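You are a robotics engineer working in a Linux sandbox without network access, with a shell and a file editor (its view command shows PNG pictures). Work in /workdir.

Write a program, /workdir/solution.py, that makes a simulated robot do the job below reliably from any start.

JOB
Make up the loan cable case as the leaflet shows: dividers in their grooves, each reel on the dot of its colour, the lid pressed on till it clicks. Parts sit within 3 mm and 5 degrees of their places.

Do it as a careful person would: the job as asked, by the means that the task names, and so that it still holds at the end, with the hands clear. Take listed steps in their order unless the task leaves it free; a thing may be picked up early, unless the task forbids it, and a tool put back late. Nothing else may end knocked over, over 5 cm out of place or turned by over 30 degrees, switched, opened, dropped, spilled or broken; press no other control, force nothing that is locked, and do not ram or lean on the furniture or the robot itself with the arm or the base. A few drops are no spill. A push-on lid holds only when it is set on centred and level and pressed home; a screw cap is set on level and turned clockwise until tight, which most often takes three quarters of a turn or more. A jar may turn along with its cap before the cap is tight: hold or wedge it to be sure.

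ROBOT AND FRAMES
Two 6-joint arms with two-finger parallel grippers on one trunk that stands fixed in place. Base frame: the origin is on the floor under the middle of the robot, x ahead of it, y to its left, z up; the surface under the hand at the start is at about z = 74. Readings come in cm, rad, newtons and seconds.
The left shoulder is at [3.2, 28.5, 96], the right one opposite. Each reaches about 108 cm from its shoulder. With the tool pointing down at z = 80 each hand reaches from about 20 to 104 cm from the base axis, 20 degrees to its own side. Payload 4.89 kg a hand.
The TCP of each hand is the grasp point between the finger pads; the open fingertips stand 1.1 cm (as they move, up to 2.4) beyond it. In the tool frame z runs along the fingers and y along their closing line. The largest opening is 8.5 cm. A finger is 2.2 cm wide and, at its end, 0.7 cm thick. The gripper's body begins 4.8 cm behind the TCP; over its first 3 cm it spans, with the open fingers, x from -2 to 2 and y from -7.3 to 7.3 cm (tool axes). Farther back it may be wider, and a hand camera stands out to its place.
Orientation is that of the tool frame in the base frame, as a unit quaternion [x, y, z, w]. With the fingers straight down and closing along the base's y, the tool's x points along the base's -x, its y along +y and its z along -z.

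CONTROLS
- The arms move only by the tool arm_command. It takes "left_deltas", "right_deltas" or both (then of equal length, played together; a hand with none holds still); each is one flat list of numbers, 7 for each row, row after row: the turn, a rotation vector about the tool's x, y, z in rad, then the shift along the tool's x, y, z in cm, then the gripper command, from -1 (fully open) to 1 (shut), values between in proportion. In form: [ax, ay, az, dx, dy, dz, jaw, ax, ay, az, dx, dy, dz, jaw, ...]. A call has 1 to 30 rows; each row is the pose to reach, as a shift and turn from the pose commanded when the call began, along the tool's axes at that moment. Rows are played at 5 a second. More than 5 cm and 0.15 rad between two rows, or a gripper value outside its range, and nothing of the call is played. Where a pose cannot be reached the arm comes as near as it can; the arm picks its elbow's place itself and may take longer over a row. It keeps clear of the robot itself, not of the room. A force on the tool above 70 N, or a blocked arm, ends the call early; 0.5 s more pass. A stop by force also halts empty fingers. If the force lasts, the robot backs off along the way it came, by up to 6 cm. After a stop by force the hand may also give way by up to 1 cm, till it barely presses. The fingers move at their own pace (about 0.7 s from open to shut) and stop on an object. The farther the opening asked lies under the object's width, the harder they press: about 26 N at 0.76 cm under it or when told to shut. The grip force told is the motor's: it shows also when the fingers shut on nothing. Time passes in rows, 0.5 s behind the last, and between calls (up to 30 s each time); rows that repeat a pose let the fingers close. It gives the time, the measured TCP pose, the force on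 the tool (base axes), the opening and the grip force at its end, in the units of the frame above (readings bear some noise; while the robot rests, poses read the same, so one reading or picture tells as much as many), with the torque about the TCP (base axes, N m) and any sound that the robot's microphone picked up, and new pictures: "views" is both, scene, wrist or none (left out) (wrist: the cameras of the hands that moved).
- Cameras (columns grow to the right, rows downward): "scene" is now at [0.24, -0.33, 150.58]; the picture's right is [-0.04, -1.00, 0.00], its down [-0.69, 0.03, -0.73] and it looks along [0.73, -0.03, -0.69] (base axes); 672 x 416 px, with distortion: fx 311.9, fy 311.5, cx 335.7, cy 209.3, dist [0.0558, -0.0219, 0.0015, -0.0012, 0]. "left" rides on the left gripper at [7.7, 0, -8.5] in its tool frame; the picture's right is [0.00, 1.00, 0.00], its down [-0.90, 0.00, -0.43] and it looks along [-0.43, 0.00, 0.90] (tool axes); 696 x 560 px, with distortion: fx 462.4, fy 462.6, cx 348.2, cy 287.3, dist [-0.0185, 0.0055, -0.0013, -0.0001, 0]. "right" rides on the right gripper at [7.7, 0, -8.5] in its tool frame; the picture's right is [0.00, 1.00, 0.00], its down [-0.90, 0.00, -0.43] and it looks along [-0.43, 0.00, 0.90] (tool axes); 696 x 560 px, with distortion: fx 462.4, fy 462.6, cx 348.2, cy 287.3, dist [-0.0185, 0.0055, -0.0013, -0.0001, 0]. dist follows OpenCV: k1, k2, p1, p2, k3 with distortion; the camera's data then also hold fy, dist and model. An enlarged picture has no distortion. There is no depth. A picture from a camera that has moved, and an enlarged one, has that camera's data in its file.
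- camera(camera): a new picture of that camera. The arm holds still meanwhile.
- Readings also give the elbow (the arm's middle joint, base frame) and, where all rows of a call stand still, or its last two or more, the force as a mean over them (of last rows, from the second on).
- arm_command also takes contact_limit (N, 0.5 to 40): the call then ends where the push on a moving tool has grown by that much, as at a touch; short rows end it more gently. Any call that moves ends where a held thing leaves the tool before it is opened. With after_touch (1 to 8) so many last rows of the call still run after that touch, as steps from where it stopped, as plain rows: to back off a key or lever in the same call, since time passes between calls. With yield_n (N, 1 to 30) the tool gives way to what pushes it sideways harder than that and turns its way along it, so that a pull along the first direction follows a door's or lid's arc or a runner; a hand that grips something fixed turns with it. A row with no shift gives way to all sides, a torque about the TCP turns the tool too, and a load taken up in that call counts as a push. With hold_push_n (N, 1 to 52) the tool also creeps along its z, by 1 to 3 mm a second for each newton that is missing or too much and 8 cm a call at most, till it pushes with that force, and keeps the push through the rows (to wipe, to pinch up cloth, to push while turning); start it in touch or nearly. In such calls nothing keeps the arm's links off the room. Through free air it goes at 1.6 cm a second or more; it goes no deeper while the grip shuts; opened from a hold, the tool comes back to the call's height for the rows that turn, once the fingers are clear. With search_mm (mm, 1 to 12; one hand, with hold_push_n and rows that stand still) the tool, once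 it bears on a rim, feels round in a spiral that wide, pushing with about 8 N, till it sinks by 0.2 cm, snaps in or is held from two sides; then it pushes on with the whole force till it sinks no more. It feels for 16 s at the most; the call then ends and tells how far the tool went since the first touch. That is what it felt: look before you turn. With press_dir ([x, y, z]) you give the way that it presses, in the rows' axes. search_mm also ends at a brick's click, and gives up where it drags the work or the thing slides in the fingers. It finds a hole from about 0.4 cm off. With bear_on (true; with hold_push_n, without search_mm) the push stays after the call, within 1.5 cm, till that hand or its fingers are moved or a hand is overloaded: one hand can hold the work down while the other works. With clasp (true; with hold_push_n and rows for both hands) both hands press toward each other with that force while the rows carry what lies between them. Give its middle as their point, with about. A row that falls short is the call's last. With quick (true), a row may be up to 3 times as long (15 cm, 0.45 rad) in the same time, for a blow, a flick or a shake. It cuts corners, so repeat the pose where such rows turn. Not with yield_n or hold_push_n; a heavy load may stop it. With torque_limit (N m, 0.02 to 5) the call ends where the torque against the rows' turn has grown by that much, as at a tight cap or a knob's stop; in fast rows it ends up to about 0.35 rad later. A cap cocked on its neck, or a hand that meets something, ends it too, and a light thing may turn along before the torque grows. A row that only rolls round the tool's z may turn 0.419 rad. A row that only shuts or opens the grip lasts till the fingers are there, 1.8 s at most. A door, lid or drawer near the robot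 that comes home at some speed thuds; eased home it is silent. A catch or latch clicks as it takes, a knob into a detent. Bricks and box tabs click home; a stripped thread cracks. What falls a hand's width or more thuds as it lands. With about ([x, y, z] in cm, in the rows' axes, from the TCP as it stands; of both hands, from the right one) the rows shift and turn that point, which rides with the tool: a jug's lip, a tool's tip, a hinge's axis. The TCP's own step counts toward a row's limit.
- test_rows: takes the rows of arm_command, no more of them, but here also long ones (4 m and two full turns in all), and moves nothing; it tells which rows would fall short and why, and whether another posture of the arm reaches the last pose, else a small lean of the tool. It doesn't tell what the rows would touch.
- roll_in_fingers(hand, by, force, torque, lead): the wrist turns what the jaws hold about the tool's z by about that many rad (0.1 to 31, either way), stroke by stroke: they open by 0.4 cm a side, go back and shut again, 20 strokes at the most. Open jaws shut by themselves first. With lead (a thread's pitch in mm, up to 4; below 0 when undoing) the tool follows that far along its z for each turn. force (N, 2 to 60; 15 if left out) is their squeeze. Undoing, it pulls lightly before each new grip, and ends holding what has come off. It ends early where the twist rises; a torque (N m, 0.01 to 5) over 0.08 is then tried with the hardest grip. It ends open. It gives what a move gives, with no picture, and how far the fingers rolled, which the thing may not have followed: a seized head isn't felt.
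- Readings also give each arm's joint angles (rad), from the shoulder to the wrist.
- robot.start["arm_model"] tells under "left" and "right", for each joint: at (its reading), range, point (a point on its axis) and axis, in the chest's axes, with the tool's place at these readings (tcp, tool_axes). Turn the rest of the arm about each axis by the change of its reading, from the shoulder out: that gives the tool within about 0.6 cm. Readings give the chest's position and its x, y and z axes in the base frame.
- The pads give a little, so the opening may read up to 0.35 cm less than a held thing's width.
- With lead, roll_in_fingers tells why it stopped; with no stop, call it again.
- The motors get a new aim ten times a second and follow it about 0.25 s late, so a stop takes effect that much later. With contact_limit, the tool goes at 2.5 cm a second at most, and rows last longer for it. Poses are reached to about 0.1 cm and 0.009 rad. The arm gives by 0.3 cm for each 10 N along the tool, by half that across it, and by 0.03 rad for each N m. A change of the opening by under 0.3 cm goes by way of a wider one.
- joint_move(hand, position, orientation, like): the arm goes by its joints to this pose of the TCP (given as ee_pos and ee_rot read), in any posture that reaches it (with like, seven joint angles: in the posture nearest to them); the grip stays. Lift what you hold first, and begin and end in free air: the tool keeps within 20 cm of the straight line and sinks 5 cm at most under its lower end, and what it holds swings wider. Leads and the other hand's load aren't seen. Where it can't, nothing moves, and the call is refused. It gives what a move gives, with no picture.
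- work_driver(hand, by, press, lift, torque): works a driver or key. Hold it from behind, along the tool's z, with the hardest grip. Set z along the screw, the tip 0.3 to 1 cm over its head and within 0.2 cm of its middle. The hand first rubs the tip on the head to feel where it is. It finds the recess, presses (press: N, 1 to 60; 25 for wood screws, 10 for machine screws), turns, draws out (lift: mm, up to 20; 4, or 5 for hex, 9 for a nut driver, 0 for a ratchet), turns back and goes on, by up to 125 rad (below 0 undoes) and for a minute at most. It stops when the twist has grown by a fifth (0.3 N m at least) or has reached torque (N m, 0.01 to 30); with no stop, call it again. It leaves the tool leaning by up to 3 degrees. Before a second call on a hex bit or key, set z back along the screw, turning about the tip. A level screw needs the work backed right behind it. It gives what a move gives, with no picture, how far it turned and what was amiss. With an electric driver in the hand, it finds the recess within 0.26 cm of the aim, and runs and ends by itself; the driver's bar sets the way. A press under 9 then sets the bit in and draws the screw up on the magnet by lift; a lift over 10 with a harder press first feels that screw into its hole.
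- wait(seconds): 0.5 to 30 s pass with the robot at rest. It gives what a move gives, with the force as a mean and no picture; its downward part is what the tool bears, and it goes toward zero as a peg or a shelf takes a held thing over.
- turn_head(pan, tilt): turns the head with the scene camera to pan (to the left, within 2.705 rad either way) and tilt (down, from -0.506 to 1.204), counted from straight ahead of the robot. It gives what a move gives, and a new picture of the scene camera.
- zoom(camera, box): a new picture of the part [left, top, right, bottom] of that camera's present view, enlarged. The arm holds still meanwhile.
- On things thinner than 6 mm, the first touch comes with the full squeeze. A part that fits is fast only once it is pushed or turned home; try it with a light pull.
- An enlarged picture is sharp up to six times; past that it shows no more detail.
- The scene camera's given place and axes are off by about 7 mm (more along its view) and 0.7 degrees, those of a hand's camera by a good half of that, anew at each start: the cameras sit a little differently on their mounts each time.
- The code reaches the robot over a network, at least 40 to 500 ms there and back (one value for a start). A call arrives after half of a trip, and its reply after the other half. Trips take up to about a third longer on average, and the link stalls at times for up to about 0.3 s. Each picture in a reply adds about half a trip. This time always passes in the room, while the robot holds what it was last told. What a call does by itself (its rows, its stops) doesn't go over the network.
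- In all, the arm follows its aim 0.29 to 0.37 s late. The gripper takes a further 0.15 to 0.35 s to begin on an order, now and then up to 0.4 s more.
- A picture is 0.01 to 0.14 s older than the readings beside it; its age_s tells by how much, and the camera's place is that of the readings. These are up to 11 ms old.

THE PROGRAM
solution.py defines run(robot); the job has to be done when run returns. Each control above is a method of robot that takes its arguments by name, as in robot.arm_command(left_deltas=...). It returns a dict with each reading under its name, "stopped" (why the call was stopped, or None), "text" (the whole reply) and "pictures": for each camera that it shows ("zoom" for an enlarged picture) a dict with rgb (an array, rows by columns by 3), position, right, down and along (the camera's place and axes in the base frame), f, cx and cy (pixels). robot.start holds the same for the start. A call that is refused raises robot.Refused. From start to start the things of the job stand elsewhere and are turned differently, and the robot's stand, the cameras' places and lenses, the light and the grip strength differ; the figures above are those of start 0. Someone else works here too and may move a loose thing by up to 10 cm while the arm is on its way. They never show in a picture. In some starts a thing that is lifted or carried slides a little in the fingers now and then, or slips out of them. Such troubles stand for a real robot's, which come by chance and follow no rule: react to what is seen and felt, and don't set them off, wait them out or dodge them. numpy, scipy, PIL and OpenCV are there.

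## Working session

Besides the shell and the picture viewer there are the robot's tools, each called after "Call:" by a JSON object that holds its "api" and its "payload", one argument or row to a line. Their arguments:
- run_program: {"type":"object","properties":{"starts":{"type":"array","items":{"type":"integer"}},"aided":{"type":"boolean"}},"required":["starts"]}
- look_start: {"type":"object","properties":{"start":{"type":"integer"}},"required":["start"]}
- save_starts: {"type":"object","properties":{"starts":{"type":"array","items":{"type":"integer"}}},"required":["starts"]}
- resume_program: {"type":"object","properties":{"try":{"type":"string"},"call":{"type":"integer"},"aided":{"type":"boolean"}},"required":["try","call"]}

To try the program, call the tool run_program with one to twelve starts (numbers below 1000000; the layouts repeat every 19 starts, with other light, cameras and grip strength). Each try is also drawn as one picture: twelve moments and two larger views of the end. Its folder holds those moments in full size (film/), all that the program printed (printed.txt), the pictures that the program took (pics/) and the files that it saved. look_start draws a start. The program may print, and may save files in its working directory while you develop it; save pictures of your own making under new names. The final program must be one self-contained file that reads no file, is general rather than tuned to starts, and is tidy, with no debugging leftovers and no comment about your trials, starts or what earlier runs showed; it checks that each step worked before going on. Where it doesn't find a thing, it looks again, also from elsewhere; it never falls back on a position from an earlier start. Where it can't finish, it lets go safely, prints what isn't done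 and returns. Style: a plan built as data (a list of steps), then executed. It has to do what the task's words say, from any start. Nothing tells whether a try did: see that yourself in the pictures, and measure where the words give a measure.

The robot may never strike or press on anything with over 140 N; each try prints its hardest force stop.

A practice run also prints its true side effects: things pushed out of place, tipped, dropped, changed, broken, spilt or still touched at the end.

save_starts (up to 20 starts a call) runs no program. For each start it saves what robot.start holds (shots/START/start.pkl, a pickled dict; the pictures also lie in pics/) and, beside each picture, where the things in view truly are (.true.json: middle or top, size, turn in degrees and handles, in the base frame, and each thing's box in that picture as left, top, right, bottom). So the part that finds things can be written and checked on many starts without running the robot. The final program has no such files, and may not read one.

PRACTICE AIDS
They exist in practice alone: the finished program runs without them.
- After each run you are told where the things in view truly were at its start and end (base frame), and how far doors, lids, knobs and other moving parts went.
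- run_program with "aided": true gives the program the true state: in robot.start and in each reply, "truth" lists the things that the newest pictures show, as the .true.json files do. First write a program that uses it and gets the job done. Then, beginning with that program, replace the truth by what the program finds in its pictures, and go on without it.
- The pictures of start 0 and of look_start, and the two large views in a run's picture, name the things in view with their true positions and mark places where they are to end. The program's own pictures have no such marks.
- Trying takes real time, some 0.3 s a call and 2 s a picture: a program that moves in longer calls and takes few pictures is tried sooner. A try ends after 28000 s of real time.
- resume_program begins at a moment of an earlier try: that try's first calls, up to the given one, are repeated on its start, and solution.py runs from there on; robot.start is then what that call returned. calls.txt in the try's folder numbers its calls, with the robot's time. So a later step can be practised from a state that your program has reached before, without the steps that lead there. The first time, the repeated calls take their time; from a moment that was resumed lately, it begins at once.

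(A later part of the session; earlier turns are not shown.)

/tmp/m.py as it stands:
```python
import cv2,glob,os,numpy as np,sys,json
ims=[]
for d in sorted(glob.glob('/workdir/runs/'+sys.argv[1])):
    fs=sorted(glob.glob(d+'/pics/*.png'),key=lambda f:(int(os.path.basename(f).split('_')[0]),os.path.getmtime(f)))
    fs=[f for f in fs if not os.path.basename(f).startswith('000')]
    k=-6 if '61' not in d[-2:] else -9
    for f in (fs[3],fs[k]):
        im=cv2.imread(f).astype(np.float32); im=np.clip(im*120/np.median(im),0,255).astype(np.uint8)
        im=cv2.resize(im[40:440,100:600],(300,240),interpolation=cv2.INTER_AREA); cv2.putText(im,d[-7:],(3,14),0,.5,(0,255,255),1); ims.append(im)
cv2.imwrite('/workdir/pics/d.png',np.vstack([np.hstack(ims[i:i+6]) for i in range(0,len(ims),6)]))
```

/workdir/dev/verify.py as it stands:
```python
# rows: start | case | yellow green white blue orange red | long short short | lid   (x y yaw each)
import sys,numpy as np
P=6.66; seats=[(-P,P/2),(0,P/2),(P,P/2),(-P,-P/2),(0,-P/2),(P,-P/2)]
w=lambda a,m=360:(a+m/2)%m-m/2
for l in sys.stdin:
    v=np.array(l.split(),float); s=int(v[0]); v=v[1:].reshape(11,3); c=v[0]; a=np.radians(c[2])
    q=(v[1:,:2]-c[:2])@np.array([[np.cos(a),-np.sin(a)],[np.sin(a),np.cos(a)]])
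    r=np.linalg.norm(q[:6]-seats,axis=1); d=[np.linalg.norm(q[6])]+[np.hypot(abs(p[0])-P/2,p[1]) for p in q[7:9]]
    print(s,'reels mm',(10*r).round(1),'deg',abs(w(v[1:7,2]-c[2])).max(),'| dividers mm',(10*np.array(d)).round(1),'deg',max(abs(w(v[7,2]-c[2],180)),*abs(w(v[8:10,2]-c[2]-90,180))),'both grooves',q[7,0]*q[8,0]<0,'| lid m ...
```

View /workdir/pics/d.png

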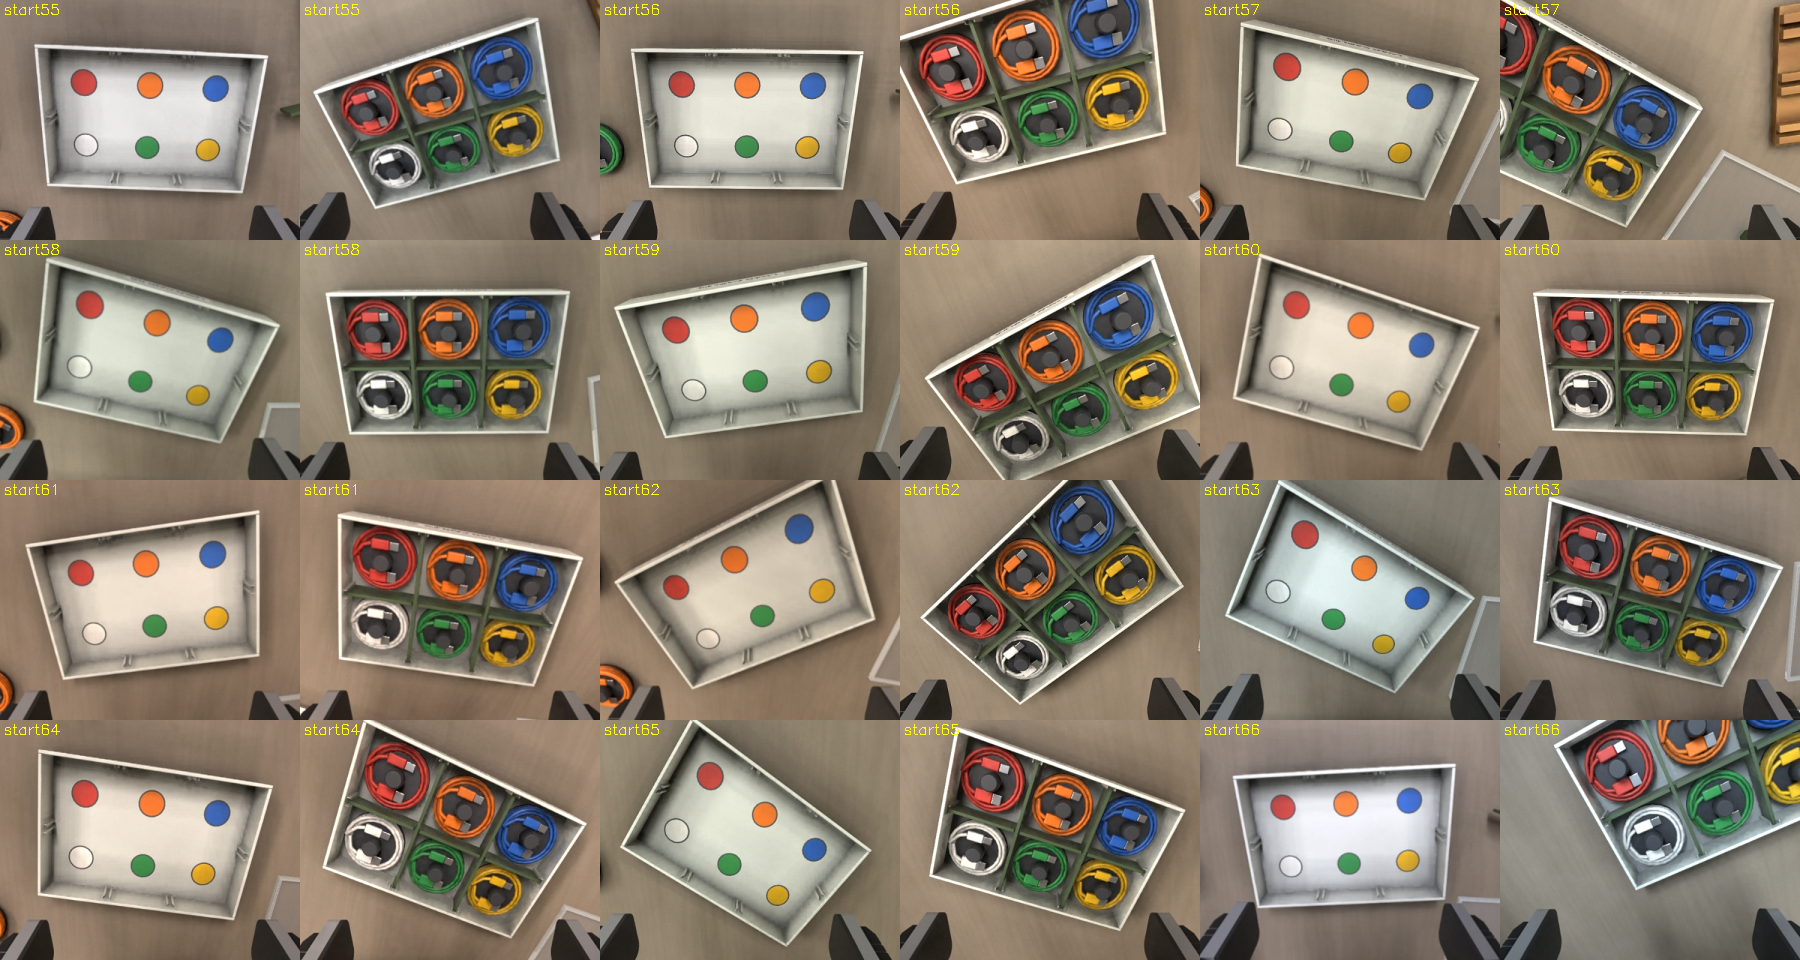

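Call:
{"api": "run_program", "payload": {
  "starts": [67,68,69,70,71,72,73,1074,20075,300076,654321,999001],
  "aided": false
}}

```text
start 67: the program ran to its end; ended at 964 s after 451 calls; force stops 0; side effects: none; picture: runs/029_start67/film.png
truly, at the start (base frame, cm): loan cable case middle [79.0, -1.7, 75.8], turned -79.0 degrees; yellow cable reel middle [70.4, -33.2, 75.4], turned -169.0 degrees; green cable reel middle [81.8, -20.4, 75.4], turned -23.0 degrees; white cable reel middle [69.9, -19.9, 75.4], turned 73.0 degrees; blue cable reel middle [99.0, -32.5, 75.4], turned 121.0 degrees; orange cable reel middle [94.2, -7.8, 75.4], turned -96.0 degrees; red cable reel middle [85.1, -29.7, 75.4], turned -68.0 degrees; long divider middle [75.6, 20.9, 76.5], turned -110.0 degrees; short divider middle [67.1, 24.0, 76.5], turned -110.0 degrees; short divider middle [71.3, 22.4, 76.5], turned -110.0 degrees; clear case lid middle [91.8, 26.2, 75.3], turned -70.0 degrees; divider stand middle [71.3, 22.4, 75.0], turned -110.0 degrees
truly, at the end (base frame, cm): loan cable case middle [79.0, -1.8, 75.8], turned -79.0 degrees; yellow cable reel middle [81.0, 5.3, 75.8], turned -81.0 degrees; green cable reel middle [82.2, -1.2, 75.8], turned -80.0 degrees; white cable reel middle [83.5, -7.7, 75.8], turned -80.0 degrees; blue cable reel middle [74.5, 4.1, 75.8], turned -79.0 degrees; orange cable reel middle [75.8, -2.4, 75.8], turned -80.0 degrees; red cable reel middle [76.9, -8.9, 75.8], turned -79.0 degrees; long divider middle [79.0, -1.8, 75.7], turned 100.0 degrees; short divider middle [78.3, 1.5, 75.7], turned -169.0 degrees; short divider middle [79.6, -5.0, 75.7], turned -169.0 degrees; clear case lid middle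 [79.0, -1.8, 78.2], turned -79.0 degrees; divider stand middle [71.4, 22.4, 75.0], turned -110.0 degrees
Done: find the case and the parts.
Done: put the long divider into its grooves.
Done: put the first short divider into its grooves.
Done: put the second short divider into its grooves.
Done: put the white reel on its dot.
Done: put the green reel on its dot.
Done: put the yellow reel on its dot.
Done: put the red reel on its dot.
Done: put the orange reel on its dot.
Done: put the blue reel on its dot.
Done: check that the reels are still on their dots.
Done: press the lid on till it clicks.

start 68: the program ran to its end; ended at 715 s after 370 calls; force stops 0; side effects: none; picture: runs/029_start68/film.png
truly, at the start (base frame, cm): loan cable case middle [85.1, 1.6, 75.8], turned -122.0 degrees; yellow cable reel middle [69.6, -34.2, 75.4], turned -149.0 degrees; green cable reel middle [81.8, -19.5, 75.4], turned -45.0 degrees; white cable reel middle [70.5, -23.5, 75.4], turned 66.0 degrees; blue cable reel middle [93.3, -35.1, 75.4], turned 128.0 degrees; orange cable reel middle [93.0, -23.0, 75.4], turned -157.0 degrees; red cable reel middle [82.4, -33.4, 75.4], turned -54.0 degrees; long divider middle [79.2, 28.8, 76.5], turned -74.0 degrees; short divider middle [70.6, 26.2, 76.5], turned -74.0 degrees; short divider middle [74.9, 27.5, 76.5], turned -74.0 degrees; clear case lid middle [92.6, 29.8, 75.3], turned -85.0 degrees; divider stand middle [74.9, 27.5, 75.0], turned -74.0 degrees
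truly, at the end (base frame, cm): loan cable case middle [85.0, 1.6, 75.8], turned -122.0 degrees; yellow cable reel middle [91.5, 5.5, 75.8], turned -122.0 degrees; green cable reel middle [87.8, -0.1, 75.8], turned -122.0 degrees; white cable reel middle [84.2, -5.8, 75.8], turned -122.0 degrees; blue cable reel middle [85.8, 9.1, 75.8], turned -123.0 degrees; orange cable reel middle [82.3, 3.4, 75.8], turned -125.0 degrees; red cable reel middle [78.7, -2.3, 75.8], turned -123.0 degrees; long divider middle [85.0, 1.6, 75.7], turned 58.0 degrees; short divider middle [86.7, 4.4, 75.7], turned 148.0 degrees; short divider middle [83.3, -1.3, 75.7], turned -32.0 degrees; clear case lid middle [85.0, 1.6, 78.2], turned -122.0 degrees; divider stand middle [74.9, 27.5, 75.0], turned -74.0 degrees
Done: find the case and the parts.
Done: put the long divider into its grooves.
Done: put the first short divider into its grooves.
Done: put the second short divider into its grooves.
Done: put the white reel on its dot.
Done: put the green reel on its dot.
Done: put the yellow reel on its dot.
Done: put the red reel on its dot.
Done: put the orange reel on its dot.
Done: put the blue reel on its dot.
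Done: check that the reels are still on their dots.
Done: press the lid on till it clicks.

start 69: the program ran to its end; ended at 757 s after 403 calls; force stops 0; side effects: none; picture: runs/029_start69/film.png
truly, at the start (base frame, cm): loan cable case middle [83.1, 0.4, 75.8], turned -119.0 degrees; yellow cable reel middle [67.6, -30.8, 75.4], turned -148.0 degrees; green cable reel middle [81.6, -20.7, 75.4], turned -47.0 degrees; white cable reel middle [68.4, -18.1, 75.4], turned 60.0 degrees; blue cable reel middle [94.3, -34.7, 75.4], turned 125.0 degrees; orange cable reel middle [95.5, -21.1, 75.4], turned -130.0 degrees; red cable reel middle [80.4, -32.8, 75.4], turned -52.0 degrees; long divider middle [77.3, 27.0, 76.5], turned -110.0 degrees; short divider middle [68.8, 30.1, 76.5], turned -110.0 degrees; short divider middle [73.0, 28.5, 76.5], turned -110.0 degrees; clear case lid middle [91.4, 31.3, 75.3], turned -79.0 degrees; divider stand middle [73.0, 28.5, 75.0], turned -110.0 degrees
truly, at the end (base frame, cm): loan cable case middle [83.1, 0.4, 75.8], turned -119.0 degrees; yellow cable reel middle [89.3, 4.7, 75.8], turned -119.0 degrees; green cable reel middle [85.9, -1.2, 75.8], turned -120.0 degrees; white cable reel middle [82.8, -6.9, 75.8], turned -119.0 degrees; blue cable reel middle [83.5, 7.8, 75.8], turned -120.0 degrees; orange cable reel middle [80.3, 2.1, 75.8], turned -120.0 degrees; red cable reel middle [77.1, -3.8, 75.8], turned -120.0 degrees; long divider middle [83.1, 0.4, 75.7], turned -119.0 degrees; short divider middle [84.8, 3.3, 75.7], turned 151.0 degrees; short divider middle [81.5, -2.5, 75.7], turned 151.0 degrees; clear case lid middle [83.1, 0.4, 78.2], turned -119.0 degrees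; divider stand middle [73.1, 28.5, 75.0], turned -110.0 degrees
Done: find the case and the parts.
Done: put the long divider into its grooves.
Done: put the first short divider into its grooves.
Done: put the second short divider into its grooves.
Done: put the white reel on its dot.
Done: put the green reel on its dot.
Done: put the yellow reel on its dot.
Done: put the red reel on its dot.
Done: put the orange reel on its dot.
Done: put the blue reel on its dot.
Done: check that the reels are still on their dots.
Done: press the lid on till it clicks.

start 70: the program ran to its end; ended at 717 s after 382 calls; force stops 0; side effects: none; picture: runs/029_start70/film.png
truly, at the start (base frame, cm): loan cable case middle [84.3, -2.4, 75.8], turned -95.0 degrees; yellow cable reel middle [70.3, -32.2, 75.4], turned -141.0 degrees; green cable reel middle [81.8, -20.4, 75.4], turned -48.0 degrees; white cable reel middle [71.0, -22.7, 75.4], turned 18.0 degrees; blue cable reel middle [91.3, -31.0, 75.4], turned 111.0 degrees; orange cable reel middle [92.2, -21.2, 75.4], turned -149.0 degrees; red cable reel middle [79.8, -32.5, 75.4], turned -19.0 degrees; long divider middle [77.3, 23.3, 76.5], turned -108.0 degrees; short divider middle [68.8, 26.1, 76.5], turned -108.0 degrees; short divider middle [73.1, 24.7, 76.5], turned -108.0 degrees; clear case lid middle [91.8, 27.6, 75.3], turned -96.0 degrees; divider stand middle [73.1, 24.7, 75.0], turned -108.0 degrees
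truly, at the end (base frame, cm): loan cable case middle [84.1, -2.4, 75.8], turned -95.0 degrees; yellow cable reel middle [87.8, 4.0, 75.8], turned -96.0 degrees; green cable reel middle [87.3, -2.7, 75.8], turned -96.0 degrees; white cable reel middle [86.8, -9.3, 75.8], turned -94.0 degrees; blue cable reel middle [81.4, 4.4, 75.8], turned -96.0 degrees; orange cable reel middle [80.7, -2.2, 75.8], turned -95.0 degrees; red cable reel middle [80.1, -8.7, 75.8], turned -95.0 degrees; long divider middle [84.1, -2.4, 75.7], turned 85.0 degrees; short divider middle [84.3, 0.9, 75.7], turned 175.0 degrees; short divider middle [83.8, -5.7, 75.7], turned -5.0 degrees; clear case lid middle [84.1, -2.4, 78.2], turned -95.0 degrees; divider stand middle [73.2, 24.6, 75.0], turned -108.0 degrees
Done: find the case and the parts.
Done: put the long divider into its grooves.
Done: put the first short divider into its grooves.
Done: put the second short divider into its grooves.
Done: put the white reel on its dot.
Done: put the green reel on its dot.
Done: put the yellow reel on its dot.
Done: put the red reel on its dot.
Done: put the orange reel on its dot.
Done: put the blue reel on its dot.
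Done: check that the reels are still on their dots.
Done: press the lid on till it clicks.

start 71: the program ran to its end; ended at 709 s after 406 calls; force stops 0; side effects: none; picture: runs/029_start71/film.png
truly, at the start (base frame, cm): loan cable case middle [86.3, -0.1, 75.8], turned -73.0 degrees; yellow cable reel middle [68.9, -33.6, 75.4], turned -160.0 degrees; green cable reel middle [81.5, -21.0, 75.4], turned -50.0 degrees; white cable reel middle [68.7, -21.0, 75.4], turned 65.0 degrees; blue cable reel middle [94.2, -32.9, 75.4], turned 127.0 degrees; orange cable reel middle [92.3, -21.4, 75.4], turned -153.0 degrees; red cable reel middle [81.6, -35.6, 75.4], turned -44.0 degrees; long divider middle [79.6, 31.2, 76.5], turned -72.0 degrees; short divider middle [71.0, 28.4, 76.5], turned -72.0 degrees; short divider middle [75.3, 29.8, 76.5], turned -72.0 degrees; clear case lid middle [97.4, 29.4, 75.3], turned -83.0 degrees; divider stand middle [75.3, 29.8, 75.0], turned -72.0 degrees
truly, at the end (base frame, cm): loan cable case middle [86.3, -0.2, 75.8], turned -73.0 degrees; yellow cable reel middle [87.6, 7.1, 75.8], turned -74.0 degrees; green cable reel middle [89.4, 0.7, 75.8], turned -74.0 degrees; white cable reel middle [91.2, -5.7, 75.8], turned -74.0 degrees; blue cable reel middle [81.1, 5.2, 75.8], turned -75.0 degrees; orange cable reel middle [83.1, -1.2, 75.8], turned -74.0 degrees; red cable reel middle [85.0, -7.6, 75.8], turned -72.0 degrees; long divider middle [86.3, -0.2, 75.7], turned -73.0 degrees; short divider middle [85.3, 2.9, 75.7], turned 17.0 degrees; short divider middle [87.3, -3.4, 75.7], turned -164.0 degrees; clear case lid middle [86.3, -0.2, 78.2], turned -73.0 degrees; divider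 stand middle [75.5, 29.9, 75.0], turned -72.0 degrees
Done: find the case and the parts.
Done: put the long divider into its grooves.
Done: put the first short divider into its grooves.
Done: put the second short divider into its grooves.
Done: put the white reel on its dot.
Trying again: the green reel is no longer where it was.
Done: put the green reel on its dot.
Done: put the yellow reel on its dot.
The red reel caught on its way in; lifting it again.
Done: put the red reel on its dot.
Done: put the orange reel on its dot.
Done: put the blue reel on its dot.
Done: check that the reels are still on their dots.
Done: press the lid on till it clicks.

start 72: the program ran to its end; ended at 820 s after 453 calls; force stops 0; side effects: none; picture: runs/029_start72/film.png
truly, at the start (base frame, cm): loan cable case middle [81.5, -1.5, 75.8], turned -89.0 degrees; yellow cable reel middle [70.6, -30.9, 75.4], turned -127.0 degrees; green cable reel middle [81.2, -19.5, 75.4], turned -68.0 degrees; white cable reel middle [71.8, -20.9, 75.4], turned 46.0 degrees; blue cable reel middle [94.7, -30.8, 75.4], turned 144.0 degrees; orange cable reel middle [96.2, -18.3, 75.4], turned -121.0 degrees; red cable reel middle [83.5, -33.2, 75.4], turned -58.0 degrees; long divider middle [75.3, 21.5, 76.5], turned -100.0 degrees; short divider middle [66.4, 23.1, 76.5], turned -100.0 degrees; short divider middle [70.8, 22.3, 76.5], turned -100.0 degrees; clear case lid middle [88.5, 29.4, 75.3], turned -92.0 degrees; divider stand middle [70.8, 22.3, 75.0], turned -100.0 degrees
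truly, at the end (base frame, cm): loan cable case middle [81.4, -1.4, 75.8], turned -88.0 degrees; yellow cable reel middle [84.7, 5.4, 75.8], turned -86.0 degrees; green cable reel middle [84.7, -1.4, 75.8], turned -89.0 degrees; white cable reel middle [84.9, -8.0, 75.8], turned -87.0 degrees; blue cable reel middle [77.9, 5.0, 75.8], turned -89.0 degrees; orange cable reel middle [78.1, -1.4, 75.8], turned -89.0 degrees; red cable reel middle [78.2, -8.2, 75.8], turned -89.0 degrees; long divider middle [81.4, -1.4, 75.7], turned 91.0 degrees; short divider middle [81.3, 1.9, 75.7], turned -179.0 degrees; short divider middle [81.4, -4.8, 75.7], turned -178.0 degrees; clear case lid middle [81.4, -1.4, 78.2], turned -89.0 degrees; divider stand middle [70.8, 22.3, 75.0], turned -100.0 degrees
Done: find the case and the parts.
Trying again: the left arm stopped short: stopped in row 3 (left hand): the held thing left the tool; the commanded pose is now the measured one.
Done: put the long divider into its grooves.
Done: put the first short divider into its grooves.
Done: put the second short divider into its grooves.
Done: put the white reel on its dot.
Done: put the green reel on its dot.
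Done: put the yellow reel on its dot.
Done: put the red reel on its dot.
Done: put the orange reel on its dot.
Done: put the blue reel on its dot.
Done: check that the reels are still on their dots.
Done: press the lid on till it clicks.

start 73: the program ran to its end; ended at 1048 s after 457 calls; force stops 0; side effects: none; picture: runs/029_start73/film.png
truly, at the start (base frame, cm): loan cable case middle [85.6, -1.0, 75.8], turned -100.0 degrees; yellow cable reel middle [72.6, -36.3, 75.4], turned -174.0 degrees; green cable reel middle [81.5, -21.0, 75.4], turned -50.0 degrees; white cable reel middle [72.3, -20.2, 75.4], turned 16.0 degrees; blue cable reel middle [93.5, -32.7, 75.4], turned 127.0 degrees; orange cable reel middle [100.3, -13.9, 75.4], turned -145.0 degrees; red cable reel middle [83.8, -31.0, 75.4], turned -38.0 degrees; long divider middle [78.8, 25.1, 76.5], turned -83.0 degrees; short divider middle [69.9, 24.0, 76.5], turned -83.0 degrees; short divider middle [74.3, 24.5, 76.5], turned -83.0 degrees; clear case lid middle [94.8, 31.0, 75.3], turned -90.0 degrees; divider stand middle [74.3, 24.5, 75.0], turned -83.0 degrees
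truly, at the end (base frame, cm): loan cable case middle [85.6, -1.1, 75.8], turned -99.0 degrees; yellow cable reel middle [89.9, 5.0, 75.8], turned -101.0 degrees; green cable reel middle [88.9, -1.7, 75.8], turned -98.0 degrees; white cable reel middle [87.7, -8.2, 75.8], turned -100.0 degrees; blue cable reel middle [83.4, 6.2, 75.8], turned -102.0 degrees; orange cable reel middle [82.4, -0.6, 75.8], turned -98.0 degrees; red cable reel middle [81.2, -7.0, 75.8], turned -99.0 degrees; long divider middle [85.6, -1.1, 75.7], turned -99.0 degrees; short divider middle [86.1, 2.2, 75.7], turned -9.0 degrees; short divider middle [85.0, -4.4, 75.7], turned 171.0 degrees; clear case lid middle [85.6, -1.1, 78.2], turned -99.0 degrees; divider stand middle [74.4, 24.5, 75.0], turned -82.0 degrees
Done: find the case and the parts.
Done: put the long divider into its grooves.
Trying again: the left arm stopped short: stopped in row 9 (left hand): the held thing left the tool; the commanded pose is now the measured one.
Done: put the first short divider into its grooves.
Done: put the second short divider into its grooves.
Done: put the white reel on its dot.
Done: put the green reel on its dot.
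Done: put the yellow reel on its dot.
The red reel caught on its way in; lifting it again.
Done: put the red reel on its dot.
Done: put the orange reel on its dot.
Done: put the blue reel on its dot.
Done: check that the reels are still on their dots.
Done: press the lid on till it clicks.

start 1074: the program ran to its end; ended at 894 s after 417 calls; force stops 0; side effects: none; picture: runs/029_start1074/film.png
truly, at the start (base frame, cm): loan cable case middle [79.0, -1.7, 75.8], turned -79.0 degrees; yellow cable reel middle [70.4, -33.2, 75.4], turned -169.0 degrees; green cable reel middle [81.8, -20.4, 75.4], turned -23.0 degrees; white cable reel middle [69.9, -19.9, 75.4], turned 73.0 degrees; blue cable reel middle [99.0, -32.5, 75.4], turned 121.0 degrees; orange cable reel middle [94.2, -7.8, 75.4], turned -96.0 degrees; red cable reel middle [85.1, -29.7, 75.4], turned -68.0 degrees; long divider middle [75.6, 20.9, 76.5], turned -110.0 degrees; short divider middle [67.1, 24.0, 76.5], turned -110.0 degrees; short divider middle [71.3, 22.4, 76.5], turned -110.0 degrees; clear case lid middle [91.8, 26.2, 75.3], turned -70.0 degrees; divider stand middle [71.3, 22.4, 75.0], turned -110.0 degrees
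truly, at the end (base frame, cm): loan cable case middle [78.9, -1.7, 75.8], turned -79.0 degrees; yellow cable reel middle [80.8, 5.5, 75.8], turned -81.0 degrees; green cable reel middle [82.3, -1.0, 75.8], turned -80.0 degrees; white cable reel middle [83.4, -7.5, 75.8], turned -79.0 degrees; blue cable reel middle [74.4, 4.3, 75.8], turned -79.0 degrees; orange cable reel middle [75.5, -2.3, 75.8], turned -80.0 degrees; red cable reel middle [76.8, -8.9, 75.8], turned -79.0 degrees; long divider middle [78.9, -1.7, 75.7], turned 101.0 degrees; short divider middle [78.3, 1.6, 75.7], turned -169.0 degrees; short divider middle [79.5, -4.9, 75.7], turned -169.0 degrees; clear case lid middle [78.9, -1.7, 78.2], turned -79.0 degrees; divider stand middle [71.3, 22.4, 75.0], turned -110.0 degrees
Done: find the case and the parts.
The long divider caught on its way in; lifting it again.
Done: put the long divider into its grooves.
Done: put the first short divider into its grooves.
Done: put the second short divider into its grooves.
Done: put the white reel on its dot.
Done: put the green reel on its dot.
Done: put the yellow reel on its dot.
Done: put the red reel on its dot.
Done: put the orange reel on its dot.
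Trying again: the fingers missed the blue reel.
Done: put the blue reel on its dot.
Done: check that the reels are still on their dots.
Done: press the lid on till it clicks.

start 20075: the program ran to its end; ended at 947 s after 495 calls; force stops 0; side effects: none; picture: runs/029_start20075/film.png
truly, at the start (base frame, cm): loan cable case middle [85.1, 1.6, 75.8], turned -122.0 degrees; yellow cable reel middle [69.6, -34.2, 75.4], turned -149.0 degrees; green cable reel middle [81.8, -19.5, 75.4], turned -45.0 degrees; white cable reel middle [70.5, -23.5, 75.4], turned 66.0 degrees; blue cable reel middle [93.3, -35.1, 75.4], turned 128.0 degrees; orange cable reel middle [93.0, -23.0, 75.4], turned -157.0 degrees; red cable reel middle [82.4, -33.4, 75.4], turned -54.0 degrees; long divider middle [79.2, 28.8, 76.5], turned -74.0 degrees; short divider middle [70.6, 26.2, 76.5], turned -74.0 degrees; short divider middle [74.9, 27.5, 76.5], turned -74.0 degrees; clear case lid middle [92.6, 29.8, 75.3], turned -85.0 degrees
truly, at the end (base frame, cm): loan cable case middle [84.8, 1.4, 75.8], turned -123.0 degrees; yellow cable reel middle [91.1, 5.3, 75.8], turned -124.0 degrees; green cable reel middle [87.6, -0.5, 75.8], turned -123.0 degrees; white cable reel middle [84.0, -6.1, 75.8], turned -123.0 degrees; blue cable reel middle [85.7, 8.7, 75.8], turned -124.0 degrees; orange cable reel middle [82.0, 3.1, 75.8], turned -123.0 degrees; red cable reel middle [78.3, -2.4, 75.8], turned -124.0 degrees; long divider middle [84.8, 1.3, 75.7], turned 57.0 degrees; short divider middle [86.6, 4.1, 75.7], turned 147.0 degrees; short divider middle [83.0, -1.4, 75.7], turned -33.0 degrees; clear case lid middle [84.8, 1.4, 78.2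], turned -123.0 degrees; divider stand middle [75.2, 27.5, 75.0], turned -72.0 degrees
Done: find the case and the parts.
Done: put the long divider into its grooves.
Done: put the first short divider into its grooves.
Done: put the second short divider into its grooves.
The white reel caught on its way in; lifting it again.
Done: put the white reel on its dot.
Done: put the green reel on its dot.
Done: put the yellow reel on its dot.
Done: put the red reel on its dot.
Done: put the orange reel on its dot.
Done: put the blue reel on its dot.
Done: check that the reels are still on their dots.
Done: press the lid on till it clicks.

start 300076: the program ran to its end; ended at 772 s after 440 calls; force stops 0; side effects: none; picture: runs/029_start300076/film.png
truly, at the start (base frame, cm): loan cable case middle [77.0, -0.5, 75.8], turned -89.0 degrees; yellow cable reel middle [68.4, -33.1, 75.4], turned -158.0 degrees; green cable reel middle [81.3, -21.2, 75.4], turned -26.0 degrees; white cable reel middle [69.4, -18.5, 75.4], turned 71.0 degrees; blue cable reel middle [98.1, -31.9, 75.4], turned 129.0 degrees; orange cable reel middle [92.9, -16.8, 75.4], turned -136.0 degrees; red cable reel middle [82.7, -32.3, 75.4], turned -63.0 degrees; long divider middle [78.5, 23.4, 76.5], turned -114.0 degrees; short divider middle [70.2, 27.1, 76.5], turned -114.0 degrees; short divider middle [74.4, 25.2, 76.5], turned -114.0 degrees; clear case lid middle [93.1, 22.3, 75.3], turned -95.0 degrees; divider stand middle [74.4, 25.2, 75.0], turned -114.0 degrees
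truly, at the end (base frame, cm): loan cable case middle [76.8, -0.5, 75.8], turned -89.0 degrees; yellow cable reel middle [80.0, 6.2, 75.8], turned -90.0 degrees; green cable reel middle [80.1, -0.4, 75.8], turned -90.0 degrees; white cable reel middle [80.1, -7.1, 75.8], turned -89.0 degrees; blue cable reel middle [73.4, 6.1, 75.8], turned -93.0 degrees; orange cable reel middle [73.4, -0.5, 75.8], turned -91.0 degrees; red cable reel middle [73.6, -7.2, 75.8], turned -90.0 degrees; long divider middle [76.8, -0.5, 75.7], turned 91.0 degrees; short divider middle [76.7, 2.8, 75.7], turned -179.0 degrees; short divider middle [76.9, -3.8, 75.7], turned -179.0 degrees; clear case lid middle [76.8, -0.5, 78.2], turned -89.0 degrees; divider stand middle [74.6, 25.1, 75.0], turned -113.0 degrees
Done: find the case and the parts.
Done: put the long divider into its grooves.
Done: put the first short divider into its grooves.
Done: put the second short divider into its grooves.
Done: put the white reel on its dot.
Done: put the green reel on its dot.
Done: put the yellow reel on its dot.
Done: put the red reel on its dot.
Done: put the orange reel on its dot.
Done: put the blue reel on its dot.
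Done: check that the reels are still on their dots.
Done: press the lid on till it clicks.

start 654321: the program ran to its end; ended at 792 s after 413 calls; force stops 0; side effects: none; picture: runs/029_start654321/film.png
truly, at the start (base frame, cm): loan cable case middle [77.7, -1.4, 75.8], turned -93.0 degrees; yellow cable reel middle [70.8, -35.5, 75.4], turned -149.0 degrees; green cable reel middle [80.5, -18.1, 75.4], turned -83.0 degrees; white cable reel middle [69.7, -22.5, 75.4], turned 56.0 degrees; blue cable reel middle [94.3, -34.1, 75.4], turned 137.0 degrees; orange cable reel middle [92.7, -17.6, 75.4], turned -125.0 degrees; red cable reel middle [81.3, -29.1, 75.4], turned -64.0 degrees; long divider middle [75.8, 23.1, 76.5], turned -93.0 degrees; short divider middle [66.8, 23.6, 76.5], turned -93.0 degrees; short divider middle [71.3, 23.4, 76.5], turned -93.0 degrees; clear case lid middle [98.9, 22.8, 75.3], turned -71.0 degrees; divider stand middle [71.3, 23.4, 75.0], turned -93.0 degrees
truly, at the end (base frame, cm): loan cable case middle [77.5, -1.4, 75.8], turned -93.0 degrees; yellow cable reel middle [81.2, 5.1, 75.8], turned -94.0 degrees; green cable reel middle [80.7, -1.7, 75.8], turned -93.0 degrees; white cable reel middle [80.3, -8.3, 75.8], turned -93.0 degrees; blue cable reel middle [74.6, 5.4, 75.8], turned -93.0 degrees; orange cable reel middle [74.3, -1.3, 75.8], turned -94.0 degrees; red cable reel middle [73.7, -7.9, 75.8], turned -94.0 degrees; long divider middle [77.5, -1.4, 75.7], turned -93.0 degrees; short divider middle [77.7, 1.9, 75.7], turned -3.0 degrees; short divider middle [77.3, -4.7, 75.7], turned -3.0 degrees; clear case lid middle [77.5, -1.4, 78.2], turned -93.0 degrees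; divider stand middle [71.3, 23.4, 75.0], turned -93.0 degrees
Done: find the case and the parts.
Done: put the long divider into its grooves.
Done: put the first short divider into its grooves.
Done: put the second short divider into its grooves.
Done: put the white reel on its dot.
Done: put the green reel on its dot.
Done: put the yellow reel on its dot.
Done: put the red reel on its dot.
Done: put the orange reel on its dot.
Done: put the blue reel on its dot.
Done: check that the reels are still on their dots.
Done: press the lid on till it clicks.

start 999001: the program ran to its end; ended at 707 s after 393 calls; force stops 0; side effects: none; picture: runs/029_start999001/film.png
truly, at the start (base frame, cm): loan cable case middle [84.4, -0.9, 75.8], turned -102.0 degrees; yellow cable reel middle [71.0, -36.0, 75.4], turned -165.0 degrees; green cable reel middle [81.5, -21.0, 75.4], turned -50.0 degrees; white cable reel middle [70.7, -20.1, 75.4], turned 60.0 degrees; blue cable reel middle [91.9, -32.5, 75.4], turned 148.0 degrees; orange cable reel middle [95.9, -20.4, 75.4], turned -127.0 degrees; red cable reel middle [80.1, -35.8, 75.4], turned -27.0 degrees; long divider middle [78.0, 23.9, 76.5], turned -65.0 degrees; short divider middle [69.8, 20.2, 76.5], turned -65.0 degrees; short divider middle [73.9, 22.0, 76.5], turned -65.0 degrees; clear case lid middle [93.0, 23.7, 75.3], turned -101.0 degrees; divider stand middle [73.9, 22.0, 75.0], turned -65.0 degrees
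truly, at the end (base frame, cm): loan cable case middle [84.6, -0.9, 75.8], turned -103.0 degrees; yellow cable reel middle [89.3, 5.0, 75.8], turned -103.0 degrees; green cable reel middle [87.8, -1.6, 75.8], turned -102.0 degrees; white cable reel middle [86.3, -8.1, 75.8], turned -101.0 degrees; blue cable reel middle [82.8, 6.4, 75.8], turned -104.0 degrees; orange cable reel middle [81.3, -0.1, 75.8], turned -103.0 degrees; red cable reel middle [79.9, -6.6, 75.8], turned -103.0 degrees; long divider middle [84.6, -0.9, 75.7], turned -103.0 degrees; short divider middle [85.4, 2.4, 75.7], turned -13.0 degrees; short divider middle [83.8, -4.1, 75.7], turned -13.0 degrees; clear case lid middle [84.6, -0.9, 78.2], turned -103.0 degrees; divider stand middle [74.0, 22.1, 75.0], turned -65.0 degrees
Done: find the case and the parts.
Done: put the long divider into its grooves.
Done: put the first short divider into its grooves.
Done: put the second short divider into its grooves.
Done: put the white reel on its dot.
Done: put the green reel on its dot.
Done: put the yellow reel on its dot.
Done: put the red reel on its dot.
Done: put the orange reel on its dot.
Done: put the blue reel on its dot.
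Done: check that the reels are still on their dots.
The lid caught on its way in; lifting it again.
The lid caught on its way in; lifting it again.
Done: press the lid on till it clicks.
```

```bash
cd /workdir/dev; python verify.py <<'E'
67 79.0 -1.8 -79 81.0 5.3 -81 82.2 -1.2 -80 83.5 -7.7 -80 74.5 4.1 -79 75.8 -2.4 -80 76.9 -8.9 -79 79.0 -1.8 100 78.3 1.5 -169 79.6 -5.0 -169 79.0 -1.8 -79
68 85.0 1.6 -122 91.5 5.5 -122 87.8 -0.1 -122 84.2 -5.8 -122 85.8 9.1 -123 82.3 3.4 -125 78.7 -2.3 -123 85.0 1.6 58 86.7 4.4 148 83.3 -1.3 -32 85.0 1.6 -122
69 83.1 0.4 -119 89.3 4.7 -119 85.9 -1.2 -120 82.8 -6.9 -119 83.5 7.8 -120 80.3 2.1 -120 77.1 -3.8 -120 83.1 0.4 -119 84.8 3.3 151 81.5 -2.5 151 83.1 0.4 -119
70 84.1 -2.4 -95 87.8 4.0 -96 87.3 -2.7 -96 86.8 -9.3 -94 81.4 4.4 -96 80.7 -2.2 -95 80.1 -8.7 -95 84.1 -2.4 85 84.3 0.9 175 83.8 -5.7 -5 84.1 -2.4 -95
71 86.3 -0.2 -73 87.6 7.1 -74 89.4 0.7 -74 91.2 -5.7 -74 81.1 5.2 -75 83.1 -1.2 -74 85.0 -7.6 -72 86.3 -0.2 -73 85.3 2.9 17 87.3 -3.4 -164 86.3 -0.2 -73
72 81.4 -1.4 -88 84.7 5.4 -86 84.7 -1.4 -89 84.9 -8.0 -87 77.9 5.0 -89 78.1 -1.4 -89 78.2 -8.2 -89 81.4 -1.4 91 81.3 1.9 -179 81.4 -4.8 -178 81.4 -1.4 -89
73 85.6 -1.1 -99 89.9 5.0 -101 88.9 -1.7 -98 87.7 -8.2 -100 83.4 6.2 -102 82.4 -0.6 -98 81.2 -7.0 -99 85.6 -1.1 -99 86.1 2.2 -9 85.0 -4.4 171 85.6 -1.1 -99
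1074 78.9 -1.7 -79 80.8 5.5 -81 82.3 -1.0 -80 83.4 -7.5 -79 74.4 4.3 -79 75.5 -2.3 -80 76.8 -8.9 -79 78.9 -1.7 101 78.3 1.6 -169 79.5 -4.9 -169 78.9 -1.7 -79
20075 84.8 1.4 -123 91.1 5.3 -124 87.6 -0.5 -123 84.0 -6.1 -123 85.7 8.7 -124 82.0 3.1 -123 78.3 -2.4 -124 84.8 1.3 57 86.6 4.1 147 83.0 -1.4 -33 84.8 1.4 -123
300076 76.8 -0.5 -89 80.0 6.2 -90 80.1 -0.4 -90 80.1 -7.1 -89 73.4 6.1 -93 73.4 -0.5 -91 73.6 -7.2 -90 76.8 -0.5 91 76.7 2.8 -179 76.9 -3.8 -179 76.8 -0.5 -89
654321 77.5 -1.4 -93 81.2 5.1 -94 80.7 -1.7 -93 80.3 -8.3 -93 74.6 5.4 -93 74.3 -1.3 -94 73.7 -7.9 -94 77.5 -1.4 -93 77.7 1.9 -3 77.3 -4.7 -3 77.5 -1.4 -93
999001 84.6 -0.9 -103 89.3 5.0 -103 87.8 -1.6 -102 86.3 -8.1 -101 82.8 6.4 -104 81.3 -0.1 -103 79.9 -6.6 -103 84.6 -0.9 -103 85.4 2.4 -13 83.8 -4.1 -13 84.6 -0.9 -103
E
sed -i "s/k=-6 if.*/k=-6 if not d.endswith('999001') else -10/" /tmp/m.py; python /tmp/m.py '029_*'; cmp /workdir/solution.py /workdir/runs/029_start67/solution.py && cmp /workdir/solution.py /workdir/runs/028_start55/solution.py && echo same; grep -n "#" /workdir/solution.py | grep -v -- "-----" | cut -c1-160
```

```text
67 reels mm [0.7 0.8 0.4 0.4 0.8 1.3] deg 2.0 | dividers mm [0.  0.7 0.8] deg 1.0 both grooves True | lid mm 0.0 deg 0
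68 reels mm [1.5 0.7 1.  1.3 1.3 0.6] deg 3.0 | dividers mm [0.  0.7 1. ] deg 0.0 both grooves True | lid mm 0.0 deg 0
69 reels mm [1.1 1.1 1.4 0.9 1.4 1.4] deg 1.0 | dividers mm [0.  0.9 0.2] deg 0.0 both grooves True | lid mm 0.0 deg 0
70 reels mm [2.1 1.2 0.4 1.3 1.2 1.1] deg 1.0 | dividers mm [0.  0.9 0.2] deg 0.0 both grooves True | lid mm 0.0 deg 0
71 reels mm [0.8 1.1 2.5 0.7 0.3 0.9] deg 2.0 | dividers mm [0.  0.9 0.3] deg 1.0 both grooves True | lid mm 0.0 deg 0
72 reels mm [2.1 1.2 0.9 1.5 1.2 1.1] deg 2.0 | dividers mm [0.  0.3 1.4] deg 1.0 both grooves True | lid mm 0.0 deg 1
73 reels mm [0.5 0.8 1.5 2.1 0.9 1.7] deg 3.0 | dividers mm [0.  0.2 0.8] deg 0.0 both grooves True | lid mm 0.0 deg 0
1074 reels mm [1.  1.5 1.1 1.1 1.4 1.1] deg 2.0 | dividers mm [0.  0.5 0.8] deg 0.0 both grooves True | lid mm 0.0 deg 0
20075 reels mm [1.8 0.9 1.1 1.2 1.1 0.8] deg 1.0 | dividers mm [1.  0.9 0.2] deg 0.0 both grooves True | lid mm 0.0 deg 0
300076 reels mm [0.2 0.5 1.5 0.5 0.9 0.2] deg 4.0 | dividers mm [0.  0.5 0.5] deg 0.0 both grooves True | lid mm 0.0 deg 0
654321 reels mm [0.3 1.8 1.9 0.8 1.5 1.3] deg 1.0 | dividers mm [0.  0.4 0.4] deg 0.0 both grooves True | lid mm 0.0 deg 0
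999001 reels mm [1.7 0.7 0.6 0.8 0.8 0.6] deg 2.0 | dividers mm [0.  0.8 0.7] deg 0.0 both grooves True | lid mm 0.0 deg 0
same
308:# paint: windows of hue (degrees), saturation and brightness, from the logarithms of the colour ratios
322:# paints that tell less than others, since much else looks like them
325:# what a paint may look like in shadow, on a part that is in the hand or in the case
327:# paints that are told from their surroundings by being brighter (1) or darker (-1)
492:        # Neighbouring edge points share their errors, so each counts as a fraction of a reading.
624:            # A broad pale or dark area is paper or floor, not a part.
788:# The leaflet stands at the back of the table; the hands pass this x only to fetch what lies beyond it.
790:# A wall runs beside the table; the middles of the arms' links stay within this y.
960:# All in the part's frame: `tool` is the hand once it has shut, `entry` the hand as it comes in.
961:# A `flush` grasp needs the fingertips right down on what the part lies on.
985:        # Only the corners of pitched pads get under the bevelled edge of a plate that lies on something.
1016:# hover: how far above the rim a part waits while it and the case are measured
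1017:# stages: heights above the seat at which it is checked on its way in
1018:# leeway: how far off it may be along its x, y and z (cm) and about them (degrees)
1019:# play: how far it is expected to stray once it is in its seat
1024:# Parts are judged by the point that the cameras see best: a divider's top edge, the top of a reel's coil.
1034:        # how high above its seat it just clears the rim
1068:# places on the table that the cameras sweep when a thing is not where it was
1070:# directions to look from: the swing from the arm's own heading, and the slope from the vertical
1104:        # Commands are relative, so the pose that they count from would drift if it were never read afresh.
1195:            # A thin plate needs a low view as well, or its height and lean stay uncertain.
1289:        # Held from the side, it is set down on its edge, leaning so far that it sinks onto its base.
1373:        # The pads centre the part and square it up, but do not move it along their faces.
```

View /workdir/pics/d.png

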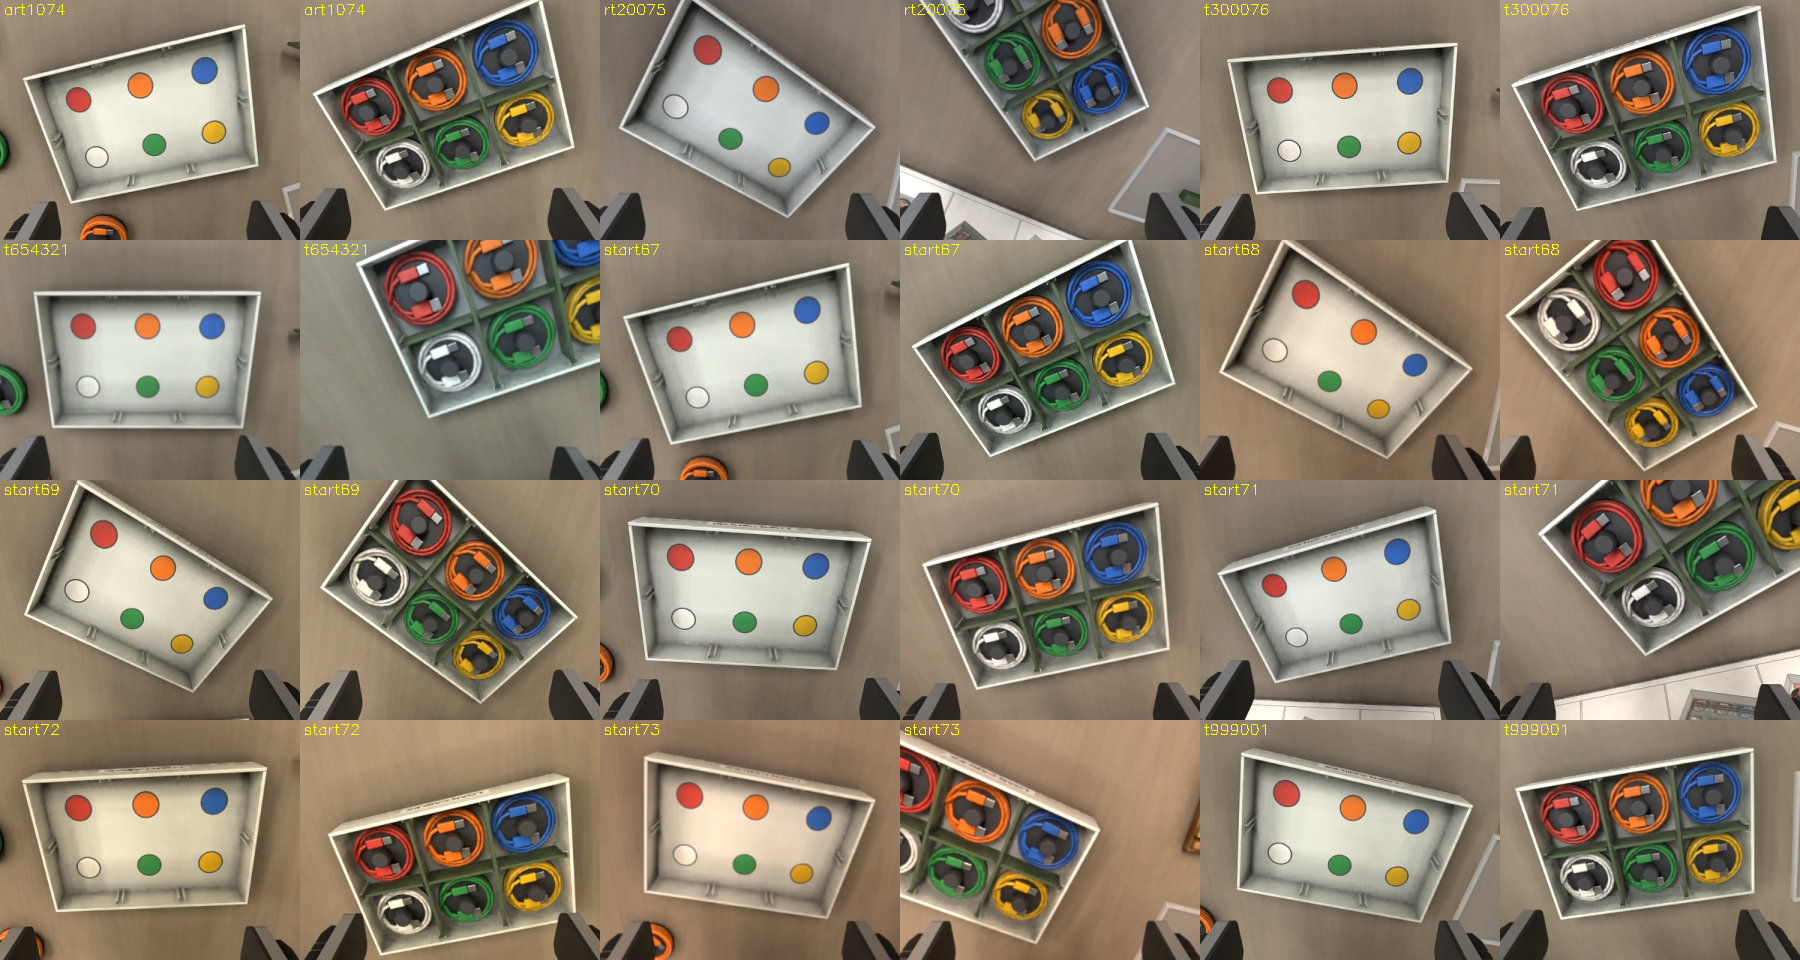

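View /workdir/runs/029_start73/film.png

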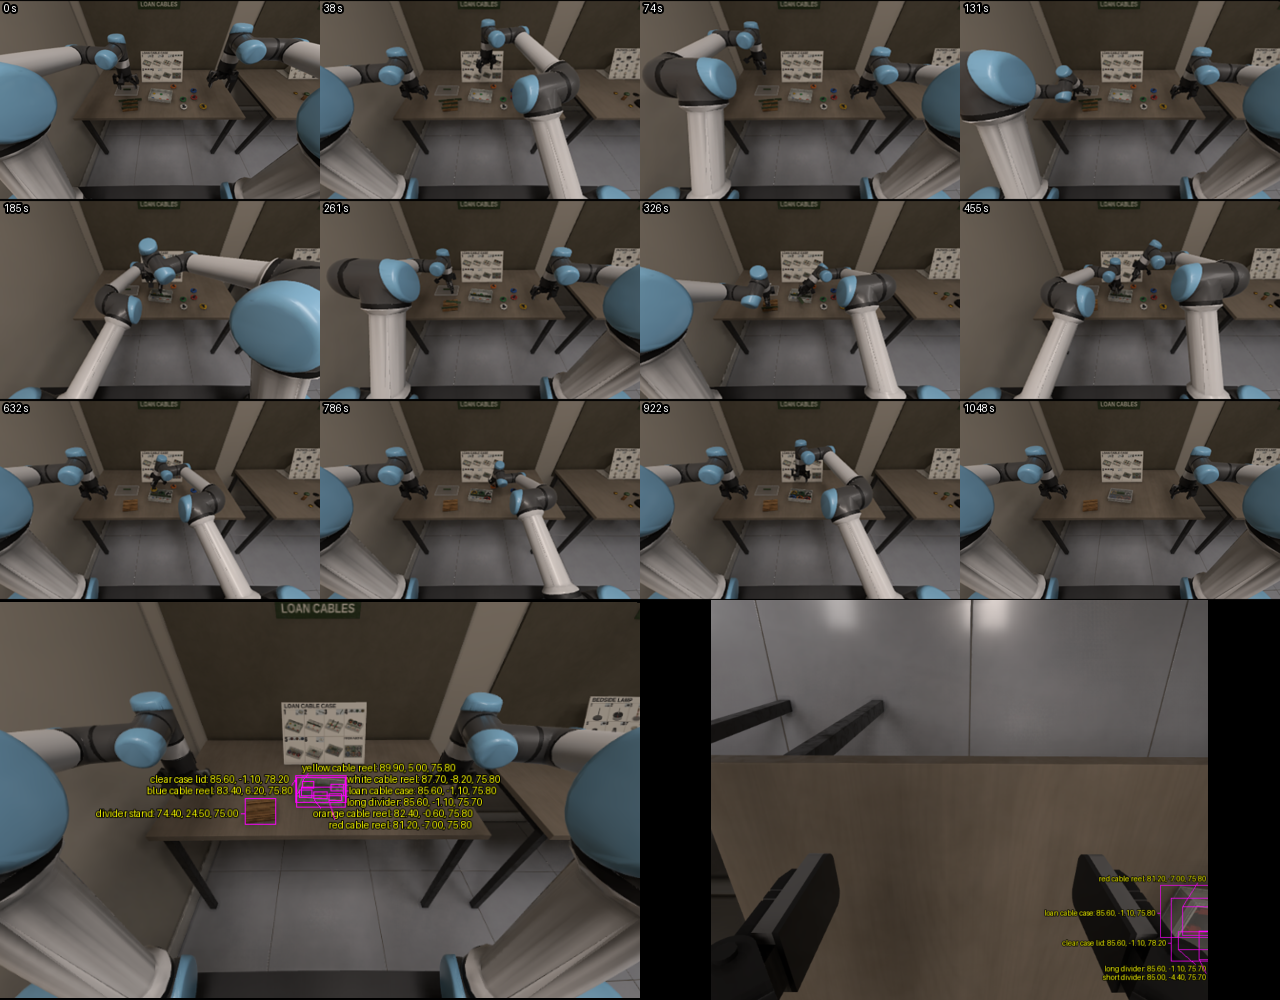

